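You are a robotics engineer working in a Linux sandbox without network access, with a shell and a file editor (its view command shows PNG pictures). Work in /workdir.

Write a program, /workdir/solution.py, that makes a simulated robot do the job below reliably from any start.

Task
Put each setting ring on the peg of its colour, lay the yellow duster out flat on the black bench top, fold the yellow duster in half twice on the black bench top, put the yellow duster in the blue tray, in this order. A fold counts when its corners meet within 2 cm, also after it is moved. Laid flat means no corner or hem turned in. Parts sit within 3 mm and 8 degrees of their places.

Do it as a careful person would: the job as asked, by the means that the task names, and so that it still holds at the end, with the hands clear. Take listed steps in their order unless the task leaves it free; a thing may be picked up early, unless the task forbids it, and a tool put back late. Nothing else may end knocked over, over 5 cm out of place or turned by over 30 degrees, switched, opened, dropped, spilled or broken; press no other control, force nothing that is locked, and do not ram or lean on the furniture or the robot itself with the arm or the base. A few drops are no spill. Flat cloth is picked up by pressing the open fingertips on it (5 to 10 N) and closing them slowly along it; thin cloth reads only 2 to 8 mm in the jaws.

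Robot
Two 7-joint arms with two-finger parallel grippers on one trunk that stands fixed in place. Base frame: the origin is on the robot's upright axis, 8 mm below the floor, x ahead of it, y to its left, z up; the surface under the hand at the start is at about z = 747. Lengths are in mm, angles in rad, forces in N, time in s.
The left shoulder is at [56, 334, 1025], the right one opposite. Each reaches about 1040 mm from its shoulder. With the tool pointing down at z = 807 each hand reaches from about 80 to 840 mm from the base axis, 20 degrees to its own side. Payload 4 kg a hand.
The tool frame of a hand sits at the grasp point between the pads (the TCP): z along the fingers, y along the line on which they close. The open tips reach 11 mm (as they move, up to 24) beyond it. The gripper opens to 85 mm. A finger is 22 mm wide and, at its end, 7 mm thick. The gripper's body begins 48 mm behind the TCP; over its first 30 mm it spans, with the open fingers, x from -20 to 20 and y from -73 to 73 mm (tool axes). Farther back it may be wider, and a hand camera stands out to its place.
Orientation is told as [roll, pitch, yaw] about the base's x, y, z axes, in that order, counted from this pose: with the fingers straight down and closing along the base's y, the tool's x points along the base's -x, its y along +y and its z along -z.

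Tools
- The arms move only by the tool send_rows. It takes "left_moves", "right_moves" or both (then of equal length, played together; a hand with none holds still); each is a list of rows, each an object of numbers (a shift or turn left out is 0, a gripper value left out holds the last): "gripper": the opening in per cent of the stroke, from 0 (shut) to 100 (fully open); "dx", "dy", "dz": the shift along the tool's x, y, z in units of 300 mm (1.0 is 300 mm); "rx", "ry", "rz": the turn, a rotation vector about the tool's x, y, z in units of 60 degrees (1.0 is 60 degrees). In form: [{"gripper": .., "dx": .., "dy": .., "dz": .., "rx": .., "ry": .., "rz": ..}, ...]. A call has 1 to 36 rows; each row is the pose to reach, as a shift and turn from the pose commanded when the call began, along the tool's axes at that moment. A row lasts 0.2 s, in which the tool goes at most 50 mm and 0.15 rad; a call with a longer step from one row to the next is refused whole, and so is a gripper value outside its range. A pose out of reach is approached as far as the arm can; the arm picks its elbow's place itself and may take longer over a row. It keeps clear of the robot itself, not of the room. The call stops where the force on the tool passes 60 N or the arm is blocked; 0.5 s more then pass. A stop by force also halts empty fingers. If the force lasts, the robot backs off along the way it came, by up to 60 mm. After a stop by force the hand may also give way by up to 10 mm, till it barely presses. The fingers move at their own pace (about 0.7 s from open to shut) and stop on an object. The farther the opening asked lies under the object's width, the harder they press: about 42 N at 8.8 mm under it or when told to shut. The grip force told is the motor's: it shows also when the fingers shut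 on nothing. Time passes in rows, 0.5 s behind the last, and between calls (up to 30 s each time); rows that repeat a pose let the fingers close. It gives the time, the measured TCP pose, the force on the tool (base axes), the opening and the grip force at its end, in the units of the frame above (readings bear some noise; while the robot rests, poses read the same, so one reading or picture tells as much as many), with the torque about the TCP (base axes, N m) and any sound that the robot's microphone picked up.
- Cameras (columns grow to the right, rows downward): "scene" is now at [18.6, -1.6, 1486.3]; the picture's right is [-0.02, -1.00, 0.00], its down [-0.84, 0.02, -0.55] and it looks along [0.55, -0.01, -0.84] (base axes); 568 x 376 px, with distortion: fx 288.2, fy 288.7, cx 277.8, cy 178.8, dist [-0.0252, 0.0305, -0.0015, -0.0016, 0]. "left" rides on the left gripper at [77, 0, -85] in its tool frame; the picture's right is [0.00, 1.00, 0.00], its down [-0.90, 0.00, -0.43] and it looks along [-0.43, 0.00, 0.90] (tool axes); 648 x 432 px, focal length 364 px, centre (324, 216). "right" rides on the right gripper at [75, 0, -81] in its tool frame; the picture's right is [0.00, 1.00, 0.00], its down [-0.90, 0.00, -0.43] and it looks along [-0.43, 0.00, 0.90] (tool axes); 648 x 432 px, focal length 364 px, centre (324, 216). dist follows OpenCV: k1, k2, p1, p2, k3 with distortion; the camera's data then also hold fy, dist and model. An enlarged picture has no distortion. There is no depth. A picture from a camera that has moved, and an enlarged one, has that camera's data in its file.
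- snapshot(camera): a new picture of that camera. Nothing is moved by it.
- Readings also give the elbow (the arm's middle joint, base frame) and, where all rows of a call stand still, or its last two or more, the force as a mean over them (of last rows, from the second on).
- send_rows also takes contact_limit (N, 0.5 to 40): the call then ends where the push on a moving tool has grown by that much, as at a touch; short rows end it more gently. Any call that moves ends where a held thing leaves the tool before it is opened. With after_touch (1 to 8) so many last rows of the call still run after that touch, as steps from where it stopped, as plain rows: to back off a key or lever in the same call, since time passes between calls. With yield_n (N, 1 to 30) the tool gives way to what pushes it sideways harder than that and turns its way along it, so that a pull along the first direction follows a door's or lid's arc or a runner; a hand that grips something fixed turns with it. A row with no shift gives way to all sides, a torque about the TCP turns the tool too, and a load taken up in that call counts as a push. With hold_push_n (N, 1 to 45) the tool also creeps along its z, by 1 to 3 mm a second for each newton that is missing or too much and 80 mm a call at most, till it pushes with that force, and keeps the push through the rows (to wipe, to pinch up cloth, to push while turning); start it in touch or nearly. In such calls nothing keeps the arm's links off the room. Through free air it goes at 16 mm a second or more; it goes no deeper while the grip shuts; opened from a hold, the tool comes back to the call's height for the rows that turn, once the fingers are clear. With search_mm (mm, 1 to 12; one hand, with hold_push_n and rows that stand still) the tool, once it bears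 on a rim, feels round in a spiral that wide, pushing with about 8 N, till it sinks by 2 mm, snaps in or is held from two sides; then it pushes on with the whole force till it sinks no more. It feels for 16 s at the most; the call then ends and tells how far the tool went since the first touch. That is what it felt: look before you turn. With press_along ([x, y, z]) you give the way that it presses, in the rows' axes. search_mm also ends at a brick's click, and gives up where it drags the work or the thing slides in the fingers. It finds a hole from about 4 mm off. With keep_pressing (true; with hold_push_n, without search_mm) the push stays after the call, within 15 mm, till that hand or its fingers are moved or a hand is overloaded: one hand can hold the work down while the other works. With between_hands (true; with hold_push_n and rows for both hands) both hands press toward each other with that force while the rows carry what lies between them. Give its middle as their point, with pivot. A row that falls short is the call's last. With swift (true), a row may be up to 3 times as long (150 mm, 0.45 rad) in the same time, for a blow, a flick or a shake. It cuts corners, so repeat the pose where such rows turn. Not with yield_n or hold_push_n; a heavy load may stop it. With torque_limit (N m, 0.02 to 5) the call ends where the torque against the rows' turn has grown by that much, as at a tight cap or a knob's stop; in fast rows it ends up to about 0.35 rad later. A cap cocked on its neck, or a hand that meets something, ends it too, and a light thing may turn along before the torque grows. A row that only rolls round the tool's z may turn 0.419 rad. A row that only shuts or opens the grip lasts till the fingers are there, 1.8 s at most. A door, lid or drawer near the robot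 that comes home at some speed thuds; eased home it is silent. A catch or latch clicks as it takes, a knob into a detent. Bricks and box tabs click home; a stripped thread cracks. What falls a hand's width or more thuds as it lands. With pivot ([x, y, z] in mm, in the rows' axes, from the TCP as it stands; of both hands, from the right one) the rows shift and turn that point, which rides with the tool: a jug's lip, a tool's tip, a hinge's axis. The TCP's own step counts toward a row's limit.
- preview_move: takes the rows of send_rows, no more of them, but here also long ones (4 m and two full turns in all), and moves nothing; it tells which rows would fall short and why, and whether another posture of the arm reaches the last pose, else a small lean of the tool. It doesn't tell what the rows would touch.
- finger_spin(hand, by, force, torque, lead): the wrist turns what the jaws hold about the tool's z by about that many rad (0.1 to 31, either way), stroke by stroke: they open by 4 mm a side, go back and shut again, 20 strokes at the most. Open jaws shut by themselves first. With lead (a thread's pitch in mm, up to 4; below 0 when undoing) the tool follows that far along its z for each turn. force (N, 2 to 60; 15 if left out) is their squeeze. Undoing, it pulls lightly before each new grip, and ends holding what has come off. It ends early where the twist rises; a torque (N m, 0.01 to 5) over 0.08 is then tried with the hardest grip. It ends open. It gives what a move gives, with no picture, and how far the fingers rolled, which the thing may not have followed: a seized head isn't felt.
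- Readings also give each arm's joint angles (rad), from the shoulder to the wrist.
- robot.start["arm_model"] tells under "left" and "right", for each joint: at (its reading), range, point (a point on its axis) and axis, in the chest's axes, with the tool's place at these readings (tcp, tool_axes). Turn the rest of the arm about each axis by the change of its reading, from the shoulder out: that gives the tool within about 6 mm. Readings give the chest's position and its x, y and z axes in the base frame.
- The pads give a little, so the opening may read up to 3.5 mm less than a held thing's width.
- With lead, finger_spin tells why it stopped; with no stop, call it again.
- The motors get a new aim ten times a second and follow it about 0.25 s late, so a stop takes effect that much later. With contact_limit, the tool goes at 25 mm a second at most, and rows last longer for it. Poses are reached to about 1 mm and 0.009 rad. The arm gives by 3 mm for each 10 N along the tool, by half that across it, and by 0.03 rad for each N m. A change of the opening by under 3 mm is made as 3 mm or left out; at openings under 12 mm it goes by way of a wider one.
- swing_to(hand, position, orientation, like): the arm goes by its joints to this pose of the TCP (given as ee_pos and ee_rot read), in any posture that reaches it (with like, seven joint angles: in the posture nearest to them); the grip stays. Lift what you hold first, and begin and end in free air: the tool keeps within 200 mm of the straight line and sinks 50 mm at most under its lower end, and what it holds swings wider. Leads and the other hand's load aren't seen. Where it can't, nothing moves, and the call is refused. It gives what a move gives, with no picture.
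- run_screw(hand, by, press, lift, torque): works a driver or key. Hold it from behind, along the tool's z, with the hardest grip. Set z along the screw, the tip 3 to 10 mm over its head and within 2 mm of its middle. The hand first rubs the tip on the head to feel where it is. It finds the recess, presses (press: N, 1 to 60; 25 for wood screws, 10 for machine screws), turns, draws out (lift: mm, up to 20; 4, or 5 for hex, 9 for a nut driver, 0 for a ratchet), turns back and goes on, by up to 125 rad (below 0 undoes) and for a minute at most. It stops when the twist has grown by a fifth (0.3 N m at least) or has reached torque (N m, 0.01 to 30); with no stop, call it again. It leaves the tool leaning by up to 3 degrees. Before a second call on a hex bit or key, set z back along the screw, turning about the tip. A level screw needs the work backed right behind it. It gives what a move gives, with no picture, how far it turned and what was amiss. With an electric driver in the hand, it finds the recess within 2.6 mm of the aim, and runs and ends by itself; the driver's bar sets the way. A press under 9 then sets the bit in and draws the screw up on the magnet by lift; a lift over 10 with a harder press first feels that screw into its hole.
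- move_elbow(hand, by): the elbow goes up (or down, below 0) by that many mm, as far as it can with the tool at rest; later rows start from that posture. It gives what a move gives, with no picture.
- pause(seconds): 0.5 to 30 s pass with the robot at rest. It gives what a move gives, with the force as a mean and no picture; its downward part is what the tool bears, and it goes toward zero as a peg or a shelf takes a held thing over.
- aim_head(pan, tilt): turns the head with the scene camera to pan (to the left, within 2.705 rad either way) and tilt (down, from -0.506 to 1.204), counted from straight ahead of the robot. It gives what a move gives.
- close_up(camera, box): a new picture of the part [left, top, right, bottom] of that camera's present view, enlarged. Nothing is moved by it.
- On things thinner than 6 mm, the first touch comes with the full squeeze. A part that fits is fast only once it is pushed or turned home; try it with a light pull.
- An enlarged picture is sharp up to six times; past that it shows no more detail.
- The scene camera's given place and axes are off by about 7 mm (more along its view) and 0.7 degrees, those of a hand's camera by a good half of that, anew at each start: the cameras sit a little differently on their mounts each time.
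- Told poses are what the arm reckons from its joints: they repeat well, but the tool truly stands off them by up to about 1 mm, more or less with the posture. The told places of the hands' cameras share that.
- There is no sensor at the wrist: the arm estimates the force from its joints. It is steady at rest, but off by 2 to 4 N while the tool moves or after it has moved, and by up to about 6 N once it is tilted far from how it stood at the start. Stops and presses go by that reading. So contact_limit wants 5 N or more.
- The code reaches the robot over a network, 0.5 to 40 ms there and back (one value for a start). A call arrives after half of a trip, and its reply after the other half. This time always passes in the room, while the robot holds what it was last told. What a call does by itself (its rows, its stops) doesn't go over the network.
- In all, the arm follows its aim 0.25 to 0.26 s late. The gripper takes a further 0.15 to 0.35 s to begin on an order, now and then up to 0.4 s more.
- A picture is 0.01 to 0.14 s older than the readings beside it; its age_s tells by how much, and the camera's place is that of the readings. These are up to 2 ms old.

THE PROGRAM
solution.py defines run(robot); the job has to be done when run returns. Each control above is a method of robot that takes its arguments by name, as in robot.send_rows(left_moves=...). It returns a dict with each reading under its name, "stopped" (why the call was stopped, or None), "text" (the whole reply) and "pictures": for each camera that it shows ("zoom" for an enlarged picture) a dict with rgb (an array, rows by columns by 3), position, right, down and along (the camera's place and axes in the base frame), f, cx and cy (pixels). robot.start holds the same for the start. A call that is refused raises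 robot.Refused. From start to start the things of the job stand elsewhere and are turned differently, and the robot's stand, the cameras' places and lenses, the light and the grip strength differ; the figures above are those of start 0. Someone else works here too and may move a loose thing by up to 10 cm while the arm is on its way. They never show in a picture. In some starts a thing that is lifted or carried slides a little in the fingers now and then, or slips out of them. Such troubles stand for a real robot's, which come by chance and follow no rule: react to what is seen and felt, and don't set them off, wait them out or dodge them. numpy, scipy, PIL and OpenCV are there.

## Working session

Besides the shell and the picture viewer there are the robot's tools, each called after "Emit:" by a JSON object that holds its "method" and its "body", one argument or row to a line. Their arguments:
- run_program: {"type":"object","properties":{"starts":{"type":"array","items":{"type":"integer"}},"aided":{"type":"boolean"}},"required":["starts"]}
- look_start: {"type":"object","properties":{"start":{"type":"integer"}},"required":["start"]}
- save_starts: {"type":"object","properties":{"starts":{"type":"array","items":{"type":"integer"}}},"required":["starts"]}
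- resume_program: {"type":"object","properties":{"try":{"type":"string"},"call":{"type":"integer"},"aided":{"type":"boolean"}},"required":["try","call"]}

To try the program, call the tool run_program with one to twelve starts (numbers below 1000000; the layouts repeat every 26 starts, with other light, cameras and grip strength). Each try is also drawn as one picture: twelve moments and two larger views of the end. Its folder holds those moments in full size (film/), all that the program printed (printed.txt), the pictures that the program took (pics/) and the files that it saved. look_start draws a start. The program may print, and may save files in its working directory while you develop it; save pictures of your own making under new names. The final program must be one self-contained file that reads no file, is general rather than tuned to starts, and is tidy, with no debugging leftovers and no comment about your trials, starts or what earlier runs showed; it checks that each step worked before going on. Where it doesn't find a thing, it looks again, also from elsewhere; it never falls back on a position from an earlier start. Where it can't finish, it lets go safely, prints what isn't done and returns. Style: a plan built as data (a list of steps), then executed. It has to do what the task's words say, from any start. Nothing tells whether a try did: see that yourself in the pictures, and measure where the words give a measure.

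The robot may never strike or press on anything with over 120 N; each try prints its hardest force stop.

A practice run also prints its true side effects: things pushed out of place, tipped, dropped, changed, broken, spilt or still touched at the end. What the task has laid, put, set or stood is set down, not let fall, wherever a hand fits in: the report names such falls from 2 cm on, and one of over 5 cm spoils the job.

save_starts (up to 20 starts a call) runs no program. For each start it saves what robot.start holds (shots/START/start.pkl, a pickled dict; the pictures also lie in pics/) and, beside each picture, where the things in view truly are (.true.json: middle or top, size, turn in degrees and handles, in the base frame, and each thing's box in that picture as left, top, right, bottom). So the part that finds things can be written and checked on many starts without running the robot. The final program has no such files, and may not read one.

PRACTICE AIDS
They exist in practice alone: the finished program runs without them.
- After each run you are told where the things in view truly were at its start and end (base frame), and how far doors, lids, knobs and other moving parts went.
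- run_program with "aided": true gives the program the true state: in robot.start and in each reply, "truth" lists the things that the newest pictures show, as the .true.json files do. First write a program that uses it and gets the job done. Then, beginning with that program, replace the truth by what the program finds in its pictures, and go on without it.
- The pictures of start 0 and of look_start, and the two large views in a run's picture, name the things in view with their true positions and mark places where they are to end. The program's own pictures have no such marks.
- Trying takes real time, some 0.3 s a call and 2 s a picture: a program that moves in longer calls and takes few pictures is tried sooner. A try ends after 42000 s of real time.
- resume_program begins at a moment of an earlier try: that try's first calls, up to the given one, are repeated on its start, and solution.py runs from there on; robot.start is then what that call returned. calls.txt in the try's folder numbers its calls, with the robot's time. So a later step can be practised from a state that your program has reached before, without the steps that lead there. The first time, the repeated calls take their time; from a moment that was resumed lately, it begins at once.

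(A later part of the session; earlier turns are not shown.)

```bash
cd /workdir && cat src/50_bench.py src/60_rings.py
```

```text
# ---------------------------------------------------------------------------------------------
# The workplace
# ---------------------------------------------------------------------------------------------

REST = {"left": pose((330, 400), 1030, np.pi), "right": pose((330, -400), 1030, np.pi)}
REST_JOINTS = {"left": [-0.25, 0.15, 0, 1.9, 0, 1.1, 0], "right": [0.25, 0.15, 0, 1.9, 0, 1.1, 0]}
DISTRICTS = [(x, y) for y in (340, 0, -340) for x in (740, 440)]
CLEAR_HEIGHT = 115.0


class Bench:
    """The robot at its bench, and what it has found out so far."""

    def __init__(self, robot):
        self.arms = Arms(robot)
        self.eyes = Eyes(robot, self.arms)
        self.z = USUAL_BENCH_HEIGHT
        self.overview = None
        self.front = None
        self.edges = []
        self.outlines = {}
        self.pegs = {}
        self.rings = {}
        self.landmarks = []
        self.ring_hand = None
        self.head = None
        self.duster_side = None
        self.crease = None
        self.set_down = None

    def level(self, height):
        """The TCP's z at which the shut fingertips are that high over the bench."""
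        return self.z + TIP + height

    def others(self, *names):
        return [outline for name, outline in self.outlines.items() if name not in names]

    def onto_bench(self, points):
        """How far the nearest of the points lies behind the front edge."""
        point, inward = self.front
        return float(((np.reshape(points, (-1, 2)) - point) @ inward).min())

    def room(self):
        """A function that tells how far points are from the stand, the tray and the bench's edges."""
        free = np.ones((300, 300), np.uint8)
        for outline in self.others("duster"):
            cv2.fillPoly(free, [np.int32(np.round(outline / 5 + [0, 150]))], 0)
        far = 5 * np.float32(ndimage.distance_transform_edt(free) - ndimage.distance_transform_edt(1 - free))

        def room_at(points, edges=True):
            room = cv2.remap(far, np.float32(points / 5 + [0, 150]), None, cv2.INTER_LINEAR, None, cv2.BORDER_REPLICATE)
            inside = np.min([(points - point) @ inward for point, inward in self.edges], axis=0)
            return np.minimum(room, 18 + 0.6 * inside) if edges else room

        return room_at

    def aim(self, pan, tilt):
        if self.head != (pan, tilt):
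            self.arms.call("aim_head", pan=pan, tilt=tilt)
            self.head = pan, tilt

    def go(self, targets, height=CLEAR_HEIGHT, **options):
        """Takes hands to poses by way of a height that clears what stands on the bench."""
        def raised(p):
            return shifted(p, dz=max(0.0, self.level(height) - p[2]))

        self.arms.follow({h: [raised(self.arms.pose(h)), raised(p), p]
                          for h, p in targets.items()}, **options)

    def rest(self):
        """Takes both hands out of the way, with the elbows up and the wrists unwound."""
        away = {h: REST[h] for h in HANDS if dist(self.arms.position(h), REST[h][:3]) > 20}
        if away:
            self.go(away)
        for hand in HANDS:
            if np.abs(np.array(self.arms.state[hand + "_joint angles"])[[2, 4, 6]]).max() > 0.9:
                self.unwind(hand)

    def unwind(self, hand):
        self.arms.call("swing_to", hand=hand, position=REST[hand][:3].tolist(),
                       orientation=[0, 0, float(np.pi)], like=REST_JOINTS[hand])

    def look_down(self, hand, xy, distance, spin=0.0):
        """Points a hand's camera at a place, from as nearly the wanted side as the arm can."""
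        seat, sight = self.eyes.seat(hand)
        choices = []
        for lean, turn in itertools.product(np.arange(-0.3, 0.8, 0.15), (0, -0.5, 0.5, -1.2, 1.2, 2.4)):
            p = pose(xy, self.z, easy_yaw(hand, xy) + spin + turn,
                     lean * unit(SHOULDER[hand] - xy))
            p[:3] -= axes_of(p) @ (seat + distance * sight)
            p[2] = max(p[2], self.level(CLEAR_HEIGHT - 15))
            choices.append((min(ease(hand, p), 45) - 8 * abs(lean - 0.2) - 8 * abs(turn), p))
        self.go({hand: max(choices, key=lambda c: c[0])[1]})
        return self.eyes.whole(hand)

    def search(self, near=None):
        """Pictures of the bench, part by part: by the head first, then by the hands."""
        districts = sorted(map(np.array, DISTRICTS), key=lambda d: 0 if near is None else dist(d, near))
        self.rest()
        for xy in districts:
            yield self.eyes.close("scene", xy, self.z, 240), xy
        for xy in districts:
            hand = "left" if xy[1] >= 0 else "right"
            yield self.look_down(hand, xy, 420), xy
            self.rest()

    def note_pegs(self, pegs):
        self.pegs = pegs
        ends = [pegs[COLOURS[0]], pegs[COLOURS[-1]]]
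        along = unit(ends[1].xy - ends[0].xy)
        half = max(peg.radius for peg in pegs.values()) + 9
        self.outlines["stand"] = hull_of([end.xy + s * (end.radius + 6) * along + t * half * left_of(along)
                                          for end, s in zip(ends, (-1, 1)) for t in (-1, 1)])


def get_ready(bench):
    for hand in HANDS:
        bench.unwind(hand)
    bench.aim(*HEAD_AIM)
    bench.overview = bench.eyes.whole("scene")
    calibrate_head(bench)


def feel_bench(bench):
    """Measures the bench's height by touching it, with each hand, where it is bare."""
    plan = Plan(bench.eyes.whole("scene"), (550, 0), 450, bench.z, 0.5)
    shade = plan.value / np.median(plan.value)
    bare = (plan.saturation < 0.3) & (shade < 1.5) & (shade > 0.6)
    room = ndimage.distance_transform_edt(bare).astype(np.float32) / plan.scale
    arms, heights = bench.arms, []
    for hand in HANDS:
        side = np.sign(SHOULDER[hand][1])
        spots = np.array([[(x, side * y) for x in range(400, 600, 25) for y in range(0, 350, 25)
                           if bench.onto_bench((x, y)) > 80]], float)
        xy = spots[0, plan.sample(room, spots).argmax()]
        over = pose(xy, bench.level(35), easy_yaw(hand, xy))
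        bench.go({hand: over}, opening=0)
        if not arms.move(hand, shifted(over, dz=-80), step=4, contact_limit=6):
            raise Setback("the bench was not felt")
        arms.grip([hand], *[0] * 5, hold_push_n=6)
        heights.append(arms.position(hand)[2] - TIP)
        bench.rest()
    bench.z = np.mean(heights) if np.ptp(heights) < 3 else min(heights)


def find_stand(bench):
    """Finds the pegs and measures them from several sides, which calibrates the hand's camera."""
    z = bench.z + BLOCK_HEIGHT
    for view, xy in bench.search():
        discs = peg_discs(Plan(view, xy, 300, z))
        if len(discs) >= 2:
            break
    else:
        raise Setback("the peg stand was not found")
    middle = np.mean([disc.xy for disc in discs.values()], axis=0)
    bench.rest()
    from_head = Plan(bench.eyes.close("scene", middle, z, 170), middle, 190, z, 2)
    hand = bench.ring_hand = min(HANDS, key=lambda h: dist(SHOULDER[h], middle))
    out, sightings, radii = unit(middle - SHOULDER[hand]), [], {}
    for spin, ahead, aside, distance in ((0, 0, 0, 290), (1.5, -50, 0, 240), (0, -20, 60, 240),
                                         (0, -20, -60, 240), (-1.5, -50, 0, 240)):
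        view = bench.look_down(hand, middle + ahead * out + aside * left_of(out), distance, spin)
        discs = peg_discs(Plan(view, middle, 180, z, 2))
        sightings += [(view, COLOURS.index(c), view.pixels(d.xy, z)) for c, d in discs.items()]
        radii.update({c: d.radius for c, d in discs.items()})
        if len(discs) == len(COLOURS):
            middle = np.mean([disc.xy for disc in discs.values()], axis=0)

    def misfit(pegs):
        return [view.ground(pixel, z) - pegs[2 * i:2 * i + 2] for view, i, pixel in sightings]

    if len(radii) < len(COLOURS) or len(sightings) < 12:
        raise Setback("the pegs were not seen well enough")
    pegs = bench.eyes.calibrate(hand, misfit, np.tile(middle, len(COLOURS)))
    if np.percentile(np.abs(misfit(pegs)), 90) > 1.5:
        raise Setback("the pictures of the pegs disagree")
    bench.note_pegs({c: Round(pegs[2 * i:2 * i + 2], radii[c], 1.0) for i, c in enumerate(COLOURS)})
    bench.landmarks = [(from_head.view, from_head.view.pixels(d.xy, z), bench.pegs[c].xy, z)
                       for c, d in peg_discs(from_head).items()]
    calibrate_head(bench)


def calibrate_head(bench):
    """Fits the head's camera to the things that the hand's camera has measured as well."""
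    def misfit(_):
        return [view.ground(pixel, z) - xy for view, pixel, xy, z in bench.landmarks]

    if bench.landmarks:
        bench.eyes.calibrate("scene", misfit)
    plan = Plan(bench.overview, (500, 0), 850, bench.z, 0.6)
    bench.front = front_edge(plan)
    bench.edges = [bench.front, side_edge(plan, bench.front, 1), side_edge(plan, bench.front, -1)]


def find_tray(bench):
    z = bench.z + TRAY_HEIGHT
    for view, xy in bench.search(near=(600, -400)):
        rough = tray_outline(Plan(view, xy, 400, z, 0.6))
        if rough is None:
            continue
        for _ in range(2):
            middle = rough.mean(axis=0)
            hand = min(HANDS, key=lambda h: dist(SHOULDER[h], middle))
            bench.arms.grip([hand], 0)
            plan = Plan(bench.look_down(hand, middle + 45 * unit(SHOULDER[hand] - middle), 480),
                        middle, 320, z)
            rough = tray_outline(plan)
            if rough is None:
                break
            if dist(rough.mean(axis=0), middle) < 35:
                bench.outlines["tray"] = rough
                return
    raise Setback("the blue tray was not found")


# ---------------------------------------------------------------------------------------------
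# The setting rings
# ---------------------------------------------------------------------------------------------

Hold = namedtuple("Hold", "lean take_yaw put_yaw")


def rings_in(bench, view, xy, half, scale):
    rings = loose_rings(Plan(view, xy, half, bench.z + RING_HEIGHT, scale))
    return [ring for ring in rings if gap([bench.outlines["stand"]], ring.xy) > 5]


def note_ring(bench, colour, ring, view):
    bench.rings[colour] = ring, view, view.pixels(ring.xy, bench.z + RING_HEIGHT)
    bench.outlines[colour] = circle(ring.xy, ring.radius)


def find_rings(bench, *colours):
    """Looks over the bench till the loose rings of these colours are found."""
    missing = set(colours)
    for view, xy in bench.search():
        for ring in rings_in(bench, view, xy, 270, 1.6):
            if ring.colour in missing:
                note_ring(bench, ring.colour, ring, view)
                missing.discard(ring.colour)
        if not missing:
            return
    raise Setback(f"no loose {' or '.join(sorted(missing))} ring was found")


def ring_pose(xy, foot, yaw, lean):
    """The pose in which the pads are round a ring that stands at xy on the level `foot`."""
    return tip_pose(xy - 5 * np.sin(lean) * toward(yaw), foot + 1.5 + 11 * np.sin(lean), yaw,
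                    lean * toward(yaw))


def choose_hold(bench, colour, ring):
    """How to hold a ring so that the fingers have room and the arm reaches ring and peg."""
    hand, peg = bench.ring_hand, bench.pegs[colour]
    neighbours = [circle(p.xy, p.radius - 4) for c, p in bench.pegs.items() if c != colour]

    def best_yaw(xy, foot, lean, obstacles):
        def merit(yaw):
            fingers = [xy + side * (ring.radius + out) * left_of(toward(yaw))
                       for side in (-1, 1) for out in (12, 32)]
            p = ring_pose(xy, foot, yaw, lean)
            reach = min(ease(hand, p), ease(hand, shifted(p, dz=CLEAR_HEIGHT)))
            return (min(reach, 45) + 5 * min(reach, 10) + 3 * min(gap(obstacles, fingers), 25)
                    - 2 * abs(yaw - easy_yaw(hand, xy)))

        return max((merit(yaw), yaw) for yaw in easy_yaw(hand, xy) + np.linspace(-2.7, 2.7, 55))

    holds = []
    for lean in np.arange(0, 0.8, 0.1):
        take, take_yaw = best_yaw(ring.xy, bench.z, lean, bench.others(colour))
        put, put_yaw = best_yaw(peg.xy, bench.z + BLOCK_HEIGHT, lean, neighbours)
        holds.append((take + put - 25 * lean, Hold(lean, take_yaw, put_yaw)))
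    return max(holds)[1]


def hover_over_ring(bench, colour):
    """Brings the open fingers over the ring, following it if it has been moved."""
    hand = bench.ring_hand
    ring, first_view, pixel = bench.rings[colour]
    hold, heights = choose_hold(bench, colour, ring), [95, 30]
    for _ in range(8):
        over = ring_pose(ring.xy, bench.z + heights[0], hold.take_yaw, hold.lean)
        direct = dist(bench.arms.position(hand)[:2], over[:2]) < 20
        bench.go({hand: over}, 0 if direct else CLEAR_HEIGHT, opening=2 * ring.radius + 16)
        view = bench.eyes.whole(hand)
        near = rings_in(bench, view, ring.xy, 150, 2.5)
        rim = rim_near(Plan(view, ring.xy, 40, bench.z + RING_HEIGHT, 4), ring.xy, ring.radius, 3.0)
        same = [r for r in near if r.colour == colour or dist(r.xy, ring.xy) < 15]
        same = [r for r in same + [rim] * (rim.support > 0.6) if abs(r.radius - ring.radius) < 1]
        for other in near:
            if other.colour not in (None, colour):
                bench.outlines[other.colour] = circle(other.xy, other.radius)
        if not same:
            raise Setback(f"the {colour} ring is no longer where it was seen")
        moved, ring = dist(same[0].xy, ring.xy), same[0]
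        if moved > (15 if len(heights) == 2 else 5):
            hold, heights = choose_hold(bench, colour, ring), [95, 30]
        elif len(heights) == 2:
            heights.pop(0)
        else:
            top = bench.z + RING_HEIGHT
            if dist(first_view.ground(pixel, top), ring.xy) < 12:
                bench.landmarks.append((first_view, pixel, ring.xy, top))
            return ring, hold
    raise Setback(f"the {colour} ring does not stay in one place")


def line_up(bench, colour, ring, hold, offset):
    """Sees the held ring and its peg in one picture, and returns the pose that seats the ring.
    `offset` is where the ring's top is expected, in the tool's axes."""
    arms, hand, foot = bench.arms, bench.ring_hand, bench.z + BLOCK_HEIGHT
    peg = bench.pegs[colour]
    seated = ring_pose(peg.xy, foot, hold.put_yaw, hold.lean)
    beside = shifted(seated, 22 * toward(hold.put_yaw), STAND_HEIGHT - BLOCK_HEIGHT + 8)
    way = np.linspace(arms.position(hand)[:2], beside[:2], 20)
    low = gap([bench.outlines["duster"]], way) > 70
    bench.go({hand: beside}, STAND_HEIGHT + 10 if low else CLEAR_HEIGHT, step=30)
    view = bench.eyes.whole(hand)
    top = arms.position(hand) + arms.axes(hand) @ offset
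    held = rim_near(Plan(view, top, 40, top[2], 5), top[:2], ring.radius, 4.0)
    disc = peg_discs(Plan(view, peg.xy, 45, foot, 4)).get(colour)
    disc = disc or rim_near(Plan(view, peg.xy, 45, foot, 4), peg.xy, peg.radius, 3.0)
    DBG('held', held.xy - top[:2], held.radius - ring.radius, held.support, 'disc', disc.xy - peg.xy, disc.radius - peg.radius, disc.support)
    if held.support < 0.5 or abs(held.radius - ring.radius) > 1.5:
        raise Setback(f"the {colour} ring has shifted in the fingers")
    if disc.support < 0.5 or dist(disc.xy, peg.xy) > 12:
        raise Setback("the peg stand is no longer where it was seen")
    bench.note_pegs({c: p._replace(xy=p.xy + disc.xy - peg.xy) for c, p in bench.pegs.items()})
    seated = arms.pose(hand)
    return shifted(seated, disc.xy - held.xy, foot + RING_HEIGHT - top[2])


def slide_on(bench, seated):
    """Lowers the held ring over the peg till it stands on the block."""
    arms, hand = bench.arms, bench.ring_hand
    above = shifted(seated, dz=STAND_HEIGHT - BLOCK_HEIGHT + 3)
    arms.move(hand, shifted(above, dz=5), above)
    arms.settle({hand: above})
    arms.move(hand, shifted(seated, dz=0.5), step=2.5, contact_limit=7)
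    DBG('slide', arms.position(hand) - seated[:3], arms.force(hand))
    short = arms.position(hand)[2] - seated[2]
    if short > 2:
        search = {"search_mm": 4} if short > 14 else {}
        arms.call("send_rows", **{hand + "_moves": [{}] * 5}, hold_push_n=8, **search)
        DBG('search', arms.position(hand) - seated[:3], arms.force(hand))
    if arms.position(hand)[2] > seated[2] + 12:
        arms.move(hand, shifted(above, dz=8))
        raise Setback("the ring did not go down the peg")


def sits_on_peg(bench, view, colour, radius):
    peg = bench.pegs[colour]
    rim = rim_near(Plan(view, peg.xy, 40, bench.z + BLOCK_HEIGHT + RING_HEIGHT, 4), peg.xy, radius, 3.5)
    DBG('sits', colour, rim.xy - peg.xy, rim.radius - radius, rim.support)
    return rim.support > 0.5 and dist(rim.xy, peg.xy) < 6 and abs(rim.radius - radius) < 1.2


def put_ring(bench, colour):
    if colour not in bench.rings:
        find_rings(bench, colour)
    arms, hand = bench.arms, bench.ring_hand
    try:
        ring, hold = hover_over_ring(bench, colour)
    finally:
        del bench.rings[colour], bench.outlines[colour]
    DBG(colour, ring, hold)
    round_it = ring_pose(ring.xy, bench.z, hold.take_yaw, hold.lean)
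    if arms.move(hand, shifted(round_it, dz=20), round_it, step=5, contact_limit=8):
        if arms.position(hand)[2] > round_it[2] + 3:
            raise Setback(f"the fingers met something beside the {colour} ring")
    arms.grip([hand], 2 * ring.radius + 3, 2 * ring.radius - 10, 2 * ring.radius - 10)
    DBG('width', arms.width(hand))
    if abs(arms.width(hand) + 1.5 - 2 * ring.radius) > 4:
        raise Setback(f"the {colour} ring is not in the fingers")
    offset = arms.axes(hand).T @ ([*ring.xy, bench.z + RING_HEIGHT] - arms.position(hand)) * [1, 0, 1]
    slide_on(bench, line_up(bench, colour, ring, hold, offset))
    arms.grip([hand], 2 * ring.radius + 10)
    arms.rise([hand], 45, step=20)
    if not sits_on_peg(bench, bench.eyes.whole(hand), colour, ring.radius):
        raise Setback(f"the {colour} ring is not seen on its peg")
```

```bash
cd /workdir && cat src/70_cloth.py src/75_flat.py src/78_fold.py
```

```text
# ---------------------------------------------------------------------------------------------
# Seeing the duster
# ---------------------------------------------------------------------------------------------

class Shape:
    """The duster's outline as one picture shows it."""

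    def __init__(self, plan, mask):
        self.plan, self.mask, self.area = plan, mask, plan.area(mask)
        cells = max(cv2.findContours(mask.astype(np.uint8), cv2.RETR_EXTERNAL,
                                     cv2.CHAIN_APPROX_NONE)[0], key=len)[:, 0]
        self.outline = plan.grid[cells[:, 1], cells[:, 0]]
        self.hull, self.box = hull_of(self.outline), box_round(self.outline)
        self.middle = self.box.mean(axis=0)
        self.corners = largest_quadrangle(self.hull)

    def outermost(self, way, among=slice(None)):
        points = self.outline[among]
        return points[(points @ way).argmax()]

    def around(self, xy, radius):
        """The share of the way round a point that is cloth, and the way to that cloth."""
        ways = toward(np.linspace(0, 2 * np.pi, 120, endpoint=False)).T
        cloth = self.plan.sample(self.mask.astype(np.float32), (xy + radius * ways)[None])[0]
        return cloth.mean(), unit(cloth @ ways)

    def bluntness(self, xy):
        """By how many degrees the outline at a point differs from a square corner."""
        return np.mean([abs(360 * self.around(xy, radius)[0] - 90) for radius in (12, 25, 50)])

    def waviness(self, a, b):
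        """How far the outline strays from the straight line between two of its points."""
        return max(abs(gap([self.outline], xy)) for xy in np.linspace(a, b, 20))

    def facing(self, way):
        """The corners anticlockwise, beginning with the two whose side faces that way."""
        turns = [np.roll(self.corners, -i, axis=0) for i in range(4)]
        return max(turns, key=lambda c: unit(c[1] - c[0]) @ left_of(toward(way)))

    def is_rectangle(self, length, width, slack):
        sides = np.linalg.norm(self.corners - np.roll(self.corners, 1, axis=0), axis=1)
        misfit = min(np.abs(sides - wanted * 2).max() for wanted in ([length, width], [width, length]))
        blunt = max(min(dist(c, b) for c in self.corners) for b in self.box)
        wavy = max(map(self.waviness, self.corners, np.roll(self.corners, 1, axis=0)))
        DBG('  rect', sides, 'misfit', misfit, 'blunt', blunt, 'wavy', wavy, 'area', self.area / length / width)
        return misfit < slack and blunt < 1.3 * slack and wavy < 0.8 * slack


def largest_quadrangle(hull):
    points = cv2.approxPolyDP(np.float32(hull), 0.7, True)[:, 0].astype(float)
    points = np.repeat(points, 1 if len(points) > 3 else 4, axis=0)
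    quads = points[np.array(list(itertools.combinations(range(len(points)), 4)))]
    one, other = quads[:, 2] - quads[:, 0], quads[:, 3] - quads[:, 1]
    return quads[(one[:, 0] * other[:, 1] - one[:, 1] * other[:, 0]).argmax()]


def cloth_in(bench, plan):
    """What is yellow, with the duller shades that border on it."""
    dull = plan.coloured("warm")
    if "stand" in bench.outlines:
        foot = bench.outlines["stand"]
        top = [plan.view.lifted(xy, bench.z + BLOCK_HEIGHT, plan.z) for xy in foot]
        dull &= ~plan.shaped(plan.inside(hull_of([*foot, *top])), cv2.MORPH_DILATE, 16)
    yellow = plan.shaped(plan.coloured("yellow"), cv2.MORPH_OPEN, 4)
    grown = ndimage.binary_dilation(yellow, iterations=int(12 * plan.scale), mask=dull | yellow)
    return ndimage.binary_fill_holes(plan.shaped(grown, cv2.MORPH_CLOSE, 4))


def look_at_duster(bench, middle, half):
    view = bench.eyes.close("scene", middle, bench.z, half + 15)
    plan = Plan(view, middle, half + 70, bench.z + 2)
    for mask in plan.patches(cloth_in(bench, plan), 6000)[:1]:
        shape = Shape(plan, mask)
        bench.outlines["duster"] = shape.hull
        SHOW(shape)
        return shape
    raise Setback("the yellow duster is out of sight")


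def find_duster(bench):
    """Looks at the whole duster with the hands out of the way."""
    bench.rest()
    for pan, tilt in (HEAD_AIM, (0.0, 0.7), (0.6, 0.95), (-0.6, 0.95)):
        bench.aim(pan, tilt)
        plan = Plan(bench.eyes.whole("scene"), (620, 0), 620, bench.z + 2, 0.4)
        for patch in plan.patches(cloth_in(bench, plan), 6000)[:1]:
            middle, half = cv2.minEnclosingCircle(np.float32(plan.grid[patch]))
            return look_at_duster(bench, np.array(middle), half)
    raise Setback("the yellow duster was not found")


# ---------------------------------------------------------------------------------------------
# Handling the duster
# ---------------------------------------------------------------------------------------------

Station = namedtuple("Station", "xy height way lean")


def choose_grips(bench, spots, hands=HANDS):
    """Shares out the spots (a place and the heading of the ridge to raise there) among the hands,
    and returns the pose in which each hand pinches."""
    def choices(hand, xy, ridge):
        for flip, lean in itertools.product((0, np.pi), np.linspace(-0.6, 0.6, 9)):
            yaw = wound(hand, xy, ridge + flip)
            p = tip_pose(xy, bench.z + 11 * abs(np.sin(lean)), yaw, lean * toward(yaw))
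            reach = min(ease(hand, p), ease(hand, shifted(p, dz=CLEAR_HEIGHT)))
            yield comfort(reach) - 150 * abs(lean) - 3 * abs(yaw - easy_yaw(hand, xy)), p

    best, grips = -np.inf, None
    for order in itertools.permutations(hands, len(spots)):
        for picks in itertools.product(*(choices(h, *spot) for h, spot in zip(order, spots))):
            poses = {h: p for h, (_, p) in zip(order, picks)}
            merit = sum(m for m, _ in picks) + comfort(apart(poses) + 15) + 0.05 * min(apart(poses), 100)
            if merit > best:
                best, grips = merit, poses
    return grips


def check_unmoved(bench, shape):
    """Makes sure that no cloth shows outside the outline by which the hands were placed."""
    half = np.ptp(shape.outline, axis=0).max() / 2 + 100
    plan = Plan(bench.eyes.close("scene", shape.middle, bench.z, half), shape.middle, half, shape.plan.z, 0.7)
    strayed = plan.coloured("yellow") & ~plan.shaped(plan.inside(shape.outline), cv2.MORPH_DILATE, 20)
    strayed &= ~plan.shaped(plan.inside(bench.outlines["stand"]), cv2.MORPH_DILATE, 60)
    DBG('  strayed', plan.area(strayed))
    if plan.patches(strayed, 400):
        raise Setback("the duster is no longer where it was seen")


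def pinch(bench, shape, grips, span, slack=0.0):
    """Presses the open fingertips on the cloth and closes them along it. Two hands first slide
    toward each other by `slack`, so that the cloth between them is not pulled tight."""
    arms, hands = bench.arms, list(grips)
    bench.go({h: shifted(p, dz=45) for h, p in grips.items()}, opening=span)
    arms.follow({h: [shifted(p, dz=30), shifted(p, dz=2)] for h, p in grips.items()}, step=5, contact_limit=9)
    check_unmoved(bench, shape)
    if any(arms.position(h)[2] > p[2] + 14 for h, p in grips.items()):
        raise Setback("the fingers met something above the cloth")
    arms.grip(hands, span, span, span, hold_push_n=PRESS)
    if slack:
        middle = np.mean([p[:2] for p in grips.values()], axis=0)
        arms.follow({h: [shifted(arms.pose(h), slack * unit(middle - p[:2]))] for h, p in grips.items()},
                    step=5, hold_push_n=PRESS)
    arms.grip(hands, *np.arange(span, 12, -9), 0, 0, 0, hold_push_n=PRESS)
    DBG('  pinch', [arms.width(h) for h in hands])
    if min(map(arms.width, hands)) < EMPTY:
        raise Setback("the fingers did not catch the cloth")


def leaving(at):
    """The stations by which open fingers leave the edge that they have laid down."""
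    return [at._replace(xy=at.xy + 45 * np.tan(at.lean) * toward(at.way), height=height)
            for height in (at.height + 45, CLEAR_HEIGHT)]


class Carry:
    """Hands that hold the duster and lead it, as one, along the heading `way`."""

    def __init__(self, bench, grips, way):
        self.bench, self.arms, self.way = bench, bench.arms, way
        tips = {h: tip_of(p)[:2] for h, p in grips.items()}
        self.start = np.mean(list(tips.values()), axis=0)
        self.aside = {h: (xy - self.start) @ left_of(toward(way)) for h, xy in tips.items()}
        self.yaws = {h: p[3] - way for h, p in grips.items()}
        self.splay = self.toe = 0.0

    @property
    def span(self):
        return np.ptp(list(self.aside.values()))

    def widen(self, span):
        self.aside = {h: np.sign(aside) * span / 2 for h, aside in self.aside.items()}

    def poses(self, at):
        """The hands' poses at a station, and how well they suit the arms."""
        ahead, left = toward(at.way), left_of(toward(at.way))
        for splay in np.arange(0, self.splay + 0.01, 0.05):
            found = {h: within_reach(h, at.xy + aside * left, self.bench.z + at.height,
                                     at.way + self.yaws[h] - self.toe * np.sign(aside),
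                                     at.lean * ahead + splay * np.sign(aside) * left)
                     for h, aside in self.aside.items()}
            poses = {h: p for h, (_, p) in found.items()}
            if not self.splay or apart(poses) > 6:
                break
        return poses, sum(merit for merit, _ in found.values()) + comfort(apart(poses) + 20)

    def through(self, *stations, step=30, **options):
        poses = [self.poses(at)[0] for at in stations]
        self.arms.follow({h: [p[h] for p in poses] for h in self.aside}, step=step, **options)
        if min(map(self.arms.width, self.aside)) < EMPTY:
            raise Setback("the duster slipped out of the fingers")

    def let_go(self, at):
        self.arms.grip(list(self.aside), 34)
        self.bench.set_down = None
        clear = [self.poses(station)[0] for station in leaving(at)]
        self.arms.follow({h: [p[h] for p in clear] for h in self.aside})


def runway(middle, way, length, lean=0.0):
    """The stations by which cloth that hangs `length` long is laid round `middle`: its hem
    brushes the bench first, so that it trails, and the rest follows."""
    end = middle + (length / 2 - 22) * toward(way)
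    return [Station(end - back * toward(way), height, way, lean) for back, height in
            ((1.35 * length + 10, 1.05 * length + 5), (0.82 * length, 0.78 * length), (20, 25), (0, 14))]


def choose_runway(carry, length, width, stations_for, place, ways, turn=0.7):
    """Where to lay the hanging cloth: clear of other things, within reach, and as near to
    `place` and to one of the headings `ways` as that allows."""
    room = carry.bench.room()
    middles = np.array(list(itertools.product(range(320, 700, 8), range(-240, 220, 10))), float)
    shares = np.linspace(-0.5, 0.5, 21)
    under = np.array([p for p in itertools.product(shares, shares) if 0.5 in np.abs(p)]) * (length, width)
    options = []
    for way, off in itertools.product(ways, np.arange(-turn, turn + 0.05, 0.1)):
        axes = np.array([toward(way + off), left_of(toward(way + off))])
        free = room(middles[:, None] + under @ axes).min(axis=1)
        behind = room(middles[:, None] + (under[:21] - [length / 4, 0]) @ axes, edges=False).min(axis=1)
        merit = (comfort(free - 5) + 10 * np.minimum(free - 5, 0) + comfort(behind + 35) - 40 * abs(off)
                 - 0.06 * np.linalg.norm(middles - place, axis=1))
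        options += [(merit[i], way + off, middles[i]) for i in np.argsort(-merit)[np.arange(20) ** 2]]
    best, stations = -np.inf, None
    for merit, way, middle in sorted(options, key=lambda option: -option[0])[:500]:
        if merit > best:
            trial = stations_for(middle, way)
            merit += carry.poses(trial[0])[1] / 2 + min(carry.poses(at)[1] for at in (trial[-1], *leaving(trial[-1])))
            if merit > best:
                best, stations = merit, trial
    DBG('  runway', stations[-1].xy, np.degrees(stations[-1].way), best)
    return stations


def take_up(bench, shape, grips, way, span, slack=0.0):
    DBG('  grips', *[(h, tip_of(p)[:2], np.degrees(p[3:])) for h, p in grips.items()], apart(grips))
    pinch(bench, shape, grips, span, slack)
    return Carry(bench, {h: bench.arms.pose(h) for h in grips}, way)


# ---------------------------------------------------------------------------------------------
# Laying the duster flat
# ---------------------------------------------------------------------------------------------

def is_flat(shape):
    side = np.sqrt(cv2.contourArea(np.float32(shape.corners)))
    return side > 260 and shape.is_rectangle(side, side, 15)


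def front_of_heap(shape):
    """The left and right ends of the pleated edge that a heap turns to the robot."""
    grid, right = shape.plan.grid, shape.outermost(unit([-1, -0.6]))
    spacing = np.linalg.norm(shape.outline - right, axis=1)
    left = shape.outermost(unit([-1, 0.25]), (spacing > min(80, 0.8 * spacing.max())) & (spacing < 180))
    out, across = left_of(unit(left - right)), unit(left - right)
    whole = shape.plan.shaped(shape.mask, cv2.MORPH_CLOSE, 10)
    parts = shape.plan.patches(whole & ((grid - right) @ out > -40), 0)
    edge = grid[np.any([part for part in parts if ((grid[part] - left) @ across).min() < 5], axis=0)]
    return edge[(edge @ (out + across)).argmax()], right


def spots_behind(shape, first, second, back, inset):
    """Where a line that runs `back` mm behind two points of the outline enters and leaves the
    cloth, each moved in by `inset`."""
    along = unit(second - first)
    reach = np.arange(-12, dist(first, second) + 12)
    inward = unit(shape.plan.grid[shape.mask].mean(axis=0) - (first + second) / 2)
    line = first + back * inward + reach[:, None] * along
    on_cloth = line[shape.plan.sample(np.float32(shape.mask), line[None])[0] > 0.5]
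    return [(on_cloth[0] + inset * along, heading(along)), (on_cloth[-1] - inset * along, heading(along))]


def open_out(bench, shape, facing):
    """Hangs the duster up by two places behind one of its sides and draws it onto the bench over
    the front edge, which combs out the two corners that come last."""
    ends = front_of_heap(shape) if facing is None else shape.facing(facing)[:2]
    grips = choose_grips(bench, spots_behind(shape, *ends, 44, 14))
    way = heading(left_of(tip_of(grips["right"]) - tip_of(grips["left"])))
    carry = take_up(bench, shape, grips, way, 40)
    carry.splay = 0.7
    hanging = Station(HANGING_PLACE, 380, 0, 0)
    carry.through(Station(carry.start, 70, way, 0), step=20)
    carry.through(Station((carry.start + HANGING_PLACE) / 2, 280, way / 2, 0), hanging)
    if carry.span < 290:
        carry.widen(290)
        carry.through(hanging, step=3, contact_limit=6)
        carry.widen(dist(*(tip_of(bench.arms.pose(h)) for h in HANDS)) - 10)
        DBG('  span', carry.span)
    SHOW(bench.eyes.close("scene", HANGING_PLACE, bench.z + 280, 250))

    def over_the_edge(middle, way):
        end = middle + (LARGEST_SIDE / 2 - 50) * toward(way)
        start = end - (bench.onto_bench(end) + 30) / (bench.front[1] @ toward(way)) * toward(way)
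        return [Station(start, 380, way, 0), Station(start, 220, way, 0),
                Station(end - 40 * toward(way), 45, way, 0), Station(end, 20, way, 0)]

    stations = choose_runway(carry, LARGEST_SIDE - 40, LARGEST_SIDE - 30, over_the_edge, WORK_PLACE,
                             [heading(bench.front[1])], 0.4)
    for carry.toe in (0.0, -0.5, 0.4):
        carry.through(hanging, *stations)
        if shows_hem(look_at_duster(bench, stations[-1].xy - 130 * toward(stations[-1].way), 250), np.pi):
            break
    carry.let_go(stations[-1])
    return stations[-1].way + np.pi


def shows_hem(shape, facing):
    """Whether the side that faces that way runs between two free corners."""
    a, b = shape.facing(facing)[:2]
    DBG('  hem', dist(a, b), shape.bluntness(a), shape.bluntness(b), shape.waviness(a, b))
    return dist(a, b) > 260 and max(shape.bluntness(a), shape.bluntness(b)) < 22


def lay_by_corners(bench, shape, facing):
    """Hangs the duster up by the two corners of one side and lays it down behind them."""
    a, b = shape.facing(facing)[:2]
    side, way = dist(a, b), facing + wrap(heading(left_of(a - b)) - facing)
    inward = [shape.around(corner, 25)[1] for corner in (a, b)]
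    spots = [(corner + 15 * way, heading(way) + np.pi / 2) for corner, way in zip((a, b), inward)]
    carry = take_up(bench, shape, choose_grips(bench, spots), way, 34, slack=6)
    stations = choose_runway(carry, side, side, lambda *at: runway(*at, side), WORK_PLACE, [way], 1.6)
    carry.through(Station(carry.start, 50, way, 0), step=17)
    carry.widen(carry.span - 4)
    carry.through(Station((2 * carry.start + stations[0].xy) / 3, side, way, 0), *stations)
    DBG('  widths', [bench.arms.width(h) for h in HANDS], [bench.arms.force(h)[1] for h in HANDS])
    carry.let_go(stations[-1])
    return stations[-1].way + np.pi


def lay_flat(bench):
    trailing = None
    for _ in range(6):
        shape = find_duster(bench)
        if is_flat(shape):
            bench.duster_side = np.sqrt(cv2.contourArea(np.float32(shape.corners)))
            return
        spread = lay_by_corners if trailing is not None and shows_hem(shape, trailing) else open_out
        trailing = spread(bench, shape, trailing)
    raise Setback("the duster does not lie flat yet")


# ---------------------------------------------------------------------------------------------
# Folding the duster and putting it away
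# ---------------------------------------------------------------------------------------------

def fold(bench, shape, way, inset, span, lean, place, ways):
    """Folds the cloth in half: lifts it by its middle line and lays it down behind that line,
    which then faces the heading `way`."""
    corners = shape.facing(way)
    left, right = (corners[1] + corners[2]) / 2, (corners[3] + corners[0]) / 2
    across = unit(left - right)
    ahead, length = -left_of(across), dist(corners[:2].mean(axis=0), corners[2:].mean(axis=0)) / 2
    spots = [(xy - 2.5 * ahead, heading(across)) for xy in (left - inset * across, right + inset * across)]
    carry = take_up(bench, shape, choose_grips(bench, spots), heading(ahead), span)
    stations = choose_runway(carry, length, dist(left, right), lambda *at: runway(*at, length, lean), place, ways)
    carry.through(Station(carry.start, 60, carry.way, 0), Station(carry.start, length + 10, carry.way, 0),
                  *stations)
    carry.let_go(stations[-1])
    bench.crease = stations[-1].way


def fold_once(bench):
    side, shape = bench.duster_side, find_duster(bench)
    if is_flat(shape):
        fold(bench, shape, -np.pi / 2, 50, 40, 0.17, WORK_PLACE, [-np.pi / 2])
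        shape = find_duster(bench)
    if not shape.is_rectangle(side, side / 2, 15):
        raise Setback("the first fold is not even")


def fold_again(bench):
    side, shape = bench.duster_side, find_duster(bench)
    if shape.is_rectangle(side, side / 2, 15):
        fold(bench, shape, bench.crease + np.pi / 2, side / 4 - 59, 63, 0.5, WORK_PLACE, [0])
        shape = find_duster(bench)
    if not shape.is_rectangle(side / 2, side / 2, 18):
        raise Setback("the second fold is not even")


def way_into_tray(carry, side):
    """The stations by which the folded duster is drawn over the rim into the tray's middle."""
    tray, options = carry.bench.outlines["tray"], []
    middle, t = tray.mean(axis=0), np.linspace(0, 1, 9)[1:, None]
    for edge in tray - np.roll(tray, 1, axis=0):
        way = carry.way + wrap(heading(edge) - carry.way)
        gate = middle - (np.linalg.norm(edge) / 2 + 20) * toward(way)
        pull = dist(carry.start, gate) / 3
        curve = ((1 - t) ** 3 * carry.start + 3 * (1 - t) ** 2 * t * (carry.start + pull * toward(carry.way))
                 + 3 * (1 - t) * t ** 2 * (gate - pull * toward(way)) + t ** 3 * gate)
        end = middle + (side / 2 - 37) * toward(way)
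        stations = [Station(xy, min(50, 22 + 110 * share), carry.way + share * (way - carry.way), 0)
                    for xy, share in zip(curve, t[:, 0])]
        stations += [Station(end - back * toward(way), height, way, 0) for back, height in ((60, 50), (0, 28), (0, 15))]
        straight = heading(gate - carry.start)
        turning = abs(wrap(straight - carry.way)) + abs(wrap(way - straight))
        options.append((min(carry.poses(at)[1] for at in stations) - 40 * turning, stations))
    return max(options, key=lambda option: option[0])[1]


def put_in_tray(bench):
    side, shape = bench.duster_side / 2, find_duster(bench)
    right, left = shape.facing(bench.crease)[:2]
    ahead = left_of(unit(right - left))
    hand = min(HANDS, key=lambda h: dist(SHOULDER[h], bench.outlines["tray"].mean(axis=0)))
    grips = choose_grips(bench, [((left + right) / 2 - 26 * ahead, heading(left - right))], [hand])
    carry = take_up(bench, shape, grips, heading(ahead), 54)
    stations = way_into_tray(carry, side)
    carry.through(*stations)
    carry.let_go(stations[-1])
    bench.crease = stations[-1].way
    shape = find_duster(bench)
    shape.is_rectangle(side, side, 18)
```

```bash
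cd /workdir && cat src/dev.py tmp/exp.py tools/log.sh tools/mont.py tools/corners.py tools/ed.py; ls runs | tail -20
```

```text
# ---- development harness (not part of the final program) ----
import time, pickle
A=np.array; rad=np.radians; DEV=None
np.set_printoptions(precision=1,suppress=True,linewidth=200)
class Dev:
    def __init__(s,robot,verbose=True):
        s._r=robot; s.Refused=robot.Refused; s.n=0; s.start=robot.start; s.T={}; s.v=verbose; s.log=open('log.txt','w'); s.cam=None; s.t0=time.time()
        if 'left_ee_pos' not in s.start: s.start=s.pause(seconds=0.5)
        s.note(s.start); globals()['DEV']=s; s.shapes=[]
    def note(s,o):
        for x in o.get('truth',[]): s.T[x['name']]=x
    def say(s,*a):
        print(*a,file=s.log,flush=True)
        if s.v: print(*a)
    def __getattr__(s,name):
        def f(**k):
            t=time.time()
            try: o=getattr(s._r,name)(**k)
            except s._r.Refused as e:
                s.say('>> REFUSED',name,e); raise
            s.n+=1; s.note(o)
            if 'left_ee_pos' in o:
                ex=[l for l in o['text'].split('\n') if not l.startswith(('t:','left_','right_','chest','head pan','left joints','right joints'))]
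                nr=len(k.get('left_moves',k.get('right_moves',[])))
                s.say('>>',s.n,name[:5],nr,f"{time.time()-t:.0f}s t{o['t']}",*[f"| {h[0]} {o[h+'_ee_pos']} y{np.degrees(o[h+'_ee_rot'][2]):.0f} F{o.get(h+'_mean force',o[h+'_contact_force'])} w{o[h+'_width']} e{o[h+'_elbow'][1]:.0f} j{o[h+'_joint angles'][6]:.1f}" for h in HANDS if h+'_moves' in k or k.get('hand')==h or name=='pause'],*[e[:160] for e in ex])
            else: print('>>',s.n,name,k if name!='preview_move' else '',file=s.log,flush=True)
            return o
        return f
    def see(s,P=None,r=220,name='',cam='scene'):
        if P is None or s.cam is None or cam!='scene':
            o=s.snapshot(camera=cam); c=o['pictures'][cam]
            if cam=='scene': s.cam=c
        else: c=s.cam
        if P is not None:
            d=A(P,float)-c['position']; z=d@c['along']; u=c['cx']+c['f']*(d@c['right'])/z; v=c['cy']+c['f']*(d@c['down'])/z
            H,W=c['rgb'].shape[:2]; h=min(r*c['f']/z,H/2); w=min(h*1.5,W/2); u=np.clip(u,w,W-w); v=np.clip(v,h,H-h)
            o=s.close_up(camera=cam,box=[int(u-w),int(v-h),int(u+w),int(v+h)]); c=o['pictures']['zoom']
        cv2.imwrite(f'v{s.n:03d}_{name}.png',c['rgb'][:,:,::-1]); s.tell(name); return c
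    def tell(s,name=''):
        d=s.T.get('yellow duster')
        if d: s.say('   duster',name,A(d['own_corners']).astype(int).tolist(),'open',d['lies_open'],'top',d['top_z'],{k:v for k,v in d.items() if k not in('name','centre','corners','own_corners','lies_open','top_z')} or '')
    @property
    def C(s): return A(s.T['yellow duster']['own_corners'])[:,:2]
    @property
    def z(s): return s.T['black bench top']['top'][2]
PARK={'left':pose((330,400),1030,np.pi),'right':pose((330,-400),1030,np.pi)}
def home(a):
    for h in HANDS:
        a.call('swing_to',hand=h,position=list(PARK[h][:3]),orientation=[0,0,float(np.pi)],like=[-0.25,0.15,0,1.9,0,1.1,0])
def park(a): a.follow({h:[PARK[h]] for h in HANDS})
def DBG(*a):
    np.set_printoptions(precision=1,suppress=True,linewidth=200,legacy='1.25')
    f=lambda x: round(float(x),2) if isinstance(x,(float,np.floating)) else tuple(map(f,x)) if isinstance(x,tuple) else x
    t=' '.join(str(f(x)) for x in a).replace('array(','').replace('])',']')
    print(f'#{DEV.n}',t,file=DEV.log,flush=True)
def spread(r):
    C=A(r.T['yellow duster']['own_corners']); return [int(dist(C[i],C[j])) for i,j in ((0,1),(1,2),(2,3),(3,0),(0,2),(1,3))]
def SHOW(x):
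    r=DEV
    if isinstance(x,View): cv2.imwrite(f'w{r.n:03d}.png',np.uint8(np.clip(x.rgb,0,255))[:,:,::-1]); return
    v=x.plan.view; im=np.uint8(np.clip(v.rgb,0,255))[:,:,::-1].copy(); z=x.plan.z
    for u in v.pixels(x.outline[::4],z): cv2.circle(im,tuple(np.round(u).astype(int)),0,(255,0,255),1)
    for u in v.pixels(x.corners,z): cv2.circle(im,tuple(np.round(u).astype(int)),6,(0,255,0),1)
    d=r.T.get('yellow duster')
    if d:
        for i,c in enumerate(d['own_corners']):
            u=v.pixels(c[:2],c[2]).astype(int); cv2.circle(im,tuple(u),2,(0,0,255),-1); cv2.putText(im,str(i),tuple(u+6),0,0.5,(255,255,255),1)
        cv2.putText(im,f"{d['lies_open']} {spread(r)}",(5,im.shape[0]-8),0,0.6,(255,255,255),1); DBG('TRUE',d['lies_open'],spread(r),A(d['own_corners']).astype(int).tolist())
    cv2.imwrite(f'v{r.n:03d}.png',im)
    r.shapes.append(dict(n=r.n,rgb=np.uint8(np.clip(v.rgb,0,255)),place=v.place,axes=v.axes,lens=v.lens,z=z,outline=x.outline,truth=d)); pickle.dump(r.shapes,open('shapes.pkl','wb'))

KEEP=('z','front','outlines','pegs','ring_hand','head','duster_side','crease','edges')
def save_state(r,b):
    import base64
    d={k:getattr(b,k) for k in KEEP if hasattr(b,k)}; d['pegs']={c:tuple(p) for c,p in b.pegs.items()}; d['errors']=b.eyes.errors
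    open(f'state{r.n:03d}.txt','w').write(base64.b64encode(pickle.dumps(d)).decode())
def load_state(r,text):
    import base64
    d=pickle.loads(base64.b64decode(text)); r.start=dict(r.start,pictures={}); b=Bench(r)
    for c,e in d.pop('errors').items(): b.eyes.errors[c][:]=e
    d['pegs']={c:Round(*p) for c,p in d['pegs'].items()}; b.__dict__.update(d)
    for c in ('scene',*HANDS): b.eyes.whole(c)
    return b
def steps_dev(r,b,steps):
    for f,*a in steps:
        for k in range(3):
            DBG('STEP',f.__name__,*a)
            if b.outlines.get('tray') is not None: save_state(r,b)
            try: f(b,*a); break
            except Setback as e:
                print('SETBACK',r.n,f.__name__,e); DBG('SETBACK',e)
                if f is not put_ring: return False
    return True
FIRST=[(get_ready,),(feel_bench,),(find_stand,),(find_duster,),(find_rings,*COLOURS)]+[(put_ring,c) for c in COLOURS]+[(calibrate_head,),(find_tray,)]
def run(robot):
    r=Dev(robot,False); b=Bench(r)
    steps_dev(r,b,FIRST+[(lay_flat,),(fold_once,),(fold_again,),(put_in_tray,)])
    print(spread(r),f'{time.time()-r.t0:.0f}s')
#!/bin/bash
# debug lines of a run from a pattern on
sed -n "/${2:-STEP lay_flat}/,\$p" /workdir/runs/$1/log.txt | grep '^#' | cut -c1-${3:-230}
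import sys,cv2,numpy as np
def mont(ims,cols,out,scale=1.0,labels=None):
    ims=[cv2.imread(i) if isinstance(i,str) else i for i in ims]
    h=max(i.shape[0] for i in ims);w=max(i.shape[1] for i in ims)
    rows=(len(ims)+cols-1)//cols
    M=np.zeros((rows*h,cols*w,3),np.uint8)
    for k,i in enumerate(ims):
        i=i.copy()
        if labels: cv2.putText(i,str(labels[k]),(5,20),0,0.6,(0,255,255),2)
        M[k//cols*h:k//cols*h+i.shape[0],k%cols*w:k%cols*w+i.shape[1]]=i
    if scale!=1: M=cv2.resize(M,None,fx=scale,fy=scale,interpolation=cv2.INTER_AREA if scale<1 else cv2.INTER_CUBIC)
    cv2.imwrite(out,M)
if __name__=='__main__':
    mont(sys.argv[4:],int(sys.argv[2]),sys.argv[1],float(sys.argv[3]),labels=['/'.join(a.split('/')[-2:]) for a in sys.argv[4:]])
import sys,pickle,numpy as np,cv2
rows=[]
for a in sys.argv[1:]:
    run,n=a.split(':'); S=[s for s in pickle.load(open(f'/workdir/runs/{run}/shapes.pkl','rb')) if s['n']==int(n)][0]; r=[]
    for i,c in enumerate(S['truth']['own_corners']):
        u=S['lens']@(S['axes'].T@(np.array(c)-S['place'])); u=u[:2]/u[2]
        im=cv2.resize(cv2.getRectSubPix(S['rgb'],(56,56),(float(u[0]),float(u[1])))[:,:,::-1],None,fx=3.4,fy=3.4,interpolation=cv2.INTER_CUBIC)
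        cv2.circle(im,(95,95),2,(0,0,255),-1); cv2.putText(im,f"{a[9:]} c{i} z{c[2]-S['z']+2:.0f}",(2,12),0,0.4,(255,255,255),1); r.append(im)
    rows.append(np.hstack(r))
if len(rows)%2: rows.append(rows[0]*0)
cv2.imwrite('/workdir/tmp/a.png',np.vstack([np.hstack(rows[i:i+2]) for i in range(0,len(rows),2)]))
def sub(p,a,b):
    p='/workdir/src/'+p; s=open(p).read(); assert a in s,(p,a); open(p,'w').write(s.replace(a,b))
def cut(p,a,b,new):
    p='/workdir/src/'+p; s=open(p).read(); i=s.index(a); j=s.index(b,i) if b else len(s); open(p,'w').write(s[:i]+new+s[j:])
035_start3
036_start3
037_start0
037_start1
037_start2
037_start4
038_start0
038_start1
038_start2
038_start4
039_start0
039_start4
039_start5
039_start7
040_start0
040_start13
040_start15
040_start4
040_start5
040_start8
```

```bash
cd /workdir && cat runs/040_start13/log.txt | cut -c1-220 | tail -22; ls runs/040_start13/pics runs/040_start13
```

```text
>> 6 send_ 14 3s t20.8 | l [399.1, -1.0, 806.6] y136 F[-1.0, -1.0, 1.6] w0.0 e176 j-0.2
>> 7 send_ 21 2s t24.5 | l [399.6, -0.2, 753.7] y136 F[-2.4, -1.1, 1.7] w0.0 e154 j-0.2 stopped in row 16 (left hand): the force on the tool changed by as much as was asked; the commanded pose now lies on the row's line,
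>> 8 send_ 5 1s t26.0 | l [399.8, -0.3, 753.7] y136 F[-2.86, -0.55, 5.11] w0.0 e153 j-0.2
>> 9 send_ 16 2s t29.7 | l [329.0, 400.0, 1027.6] y-180 F[-1.3, -1.4, 0.9] w0.0 e334 j0.2
>> 10 send_ 13 3s t33.8 | r [399.7, -50.2, 804.0] y-140 F[0.4, 0.5, 1.2] w0.0 e-208 j-0.2
>> 11 send_ 20 2s t37.3 | r [400.0, -50.6, 754.3] y-140 F[0.8, 0.2, 1.7] w0.0 e-185 j-0.2 stopped in row 15 (right hand): the force on the tool changed by as much as was asked; the commanded pose now lies on the row's li
>> 12 send_ 5 1s t38.8 | r [400.1, -50.4, 754.3] y-140 F[-0.01, -0.41, 5.38] w0.0 e-185 j-0.2
>> 13 send_ 15 2s t42.3 | r [328.4, -398.7, 1028.3] y180 F[-0.1, 0.7, -0.6] w0.0 e-333 j0.2
#13 STEP find_stand
>> 14 close_up {'camera': 'scene', 'box': [102, 93, 256, 195]}
>> 15 close_up {'camera': 'scene', 'box': [182, 106, 294, 180]}
>> 16 send_ 14 2s t46.0 | l [706.8, 138.6, 912.3] y163 F[-0.9, -1.8, 1.0] w0.0 e254 j0.0
>> 17 snapshot {'camera': 'left'}
>> 18 send_ 13 2s t49.4 | l [655.4, 180.0, 860.6] y-110 F[0.7, -1.2, 0.8] w0.0 e211 j-1.2
>> 19 snapshot {'camera': 'left'}
>> 20 send_ 13 2s t52.9 | l [717.8, 197.7, 864.2] y168 F[-0.4, -0.7, 2.4] w0.0 e269 j0.0
>> 21 snapshot {'camera': 'left'}
>> 22 send_ 5 1s t54.8 | l [683.0, 82.2, 863.6] y158 F[-0.7, -1.6, 3.4] w0.0 e215 j-0.0
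>> 23 snapshot {'camera': 'left'}
>> 24 send_ 13 2s t58.3 | l [642.6, 129.9, 860.2] y77 F[-0.7, -2.4, 1.1] w0.0 e290 j1.2
>> 25 snapshot {'camera': 'left'}
#25 SETBACK the pegs were not seen well enough
runs/040_start13:
calls.txt
film
film.png
log.txt
pics
printed.txt
solution.py

runs/040_start13/pics:
000_left.json
000_left.png
000_right.json
000_right.png
000_scene.json
000_scene.png
006_scene.json
006_scene.png
007_scene.json
007_scene.png
020_zoom.json
020_zoom.png
021_zoom.json
021_zoom.png
023_left.json
023_left.png
026_left.json
026_left.png
028_left.json
028_left.png
031_left.json
031_left.png
033_left.json
033_left.png
```

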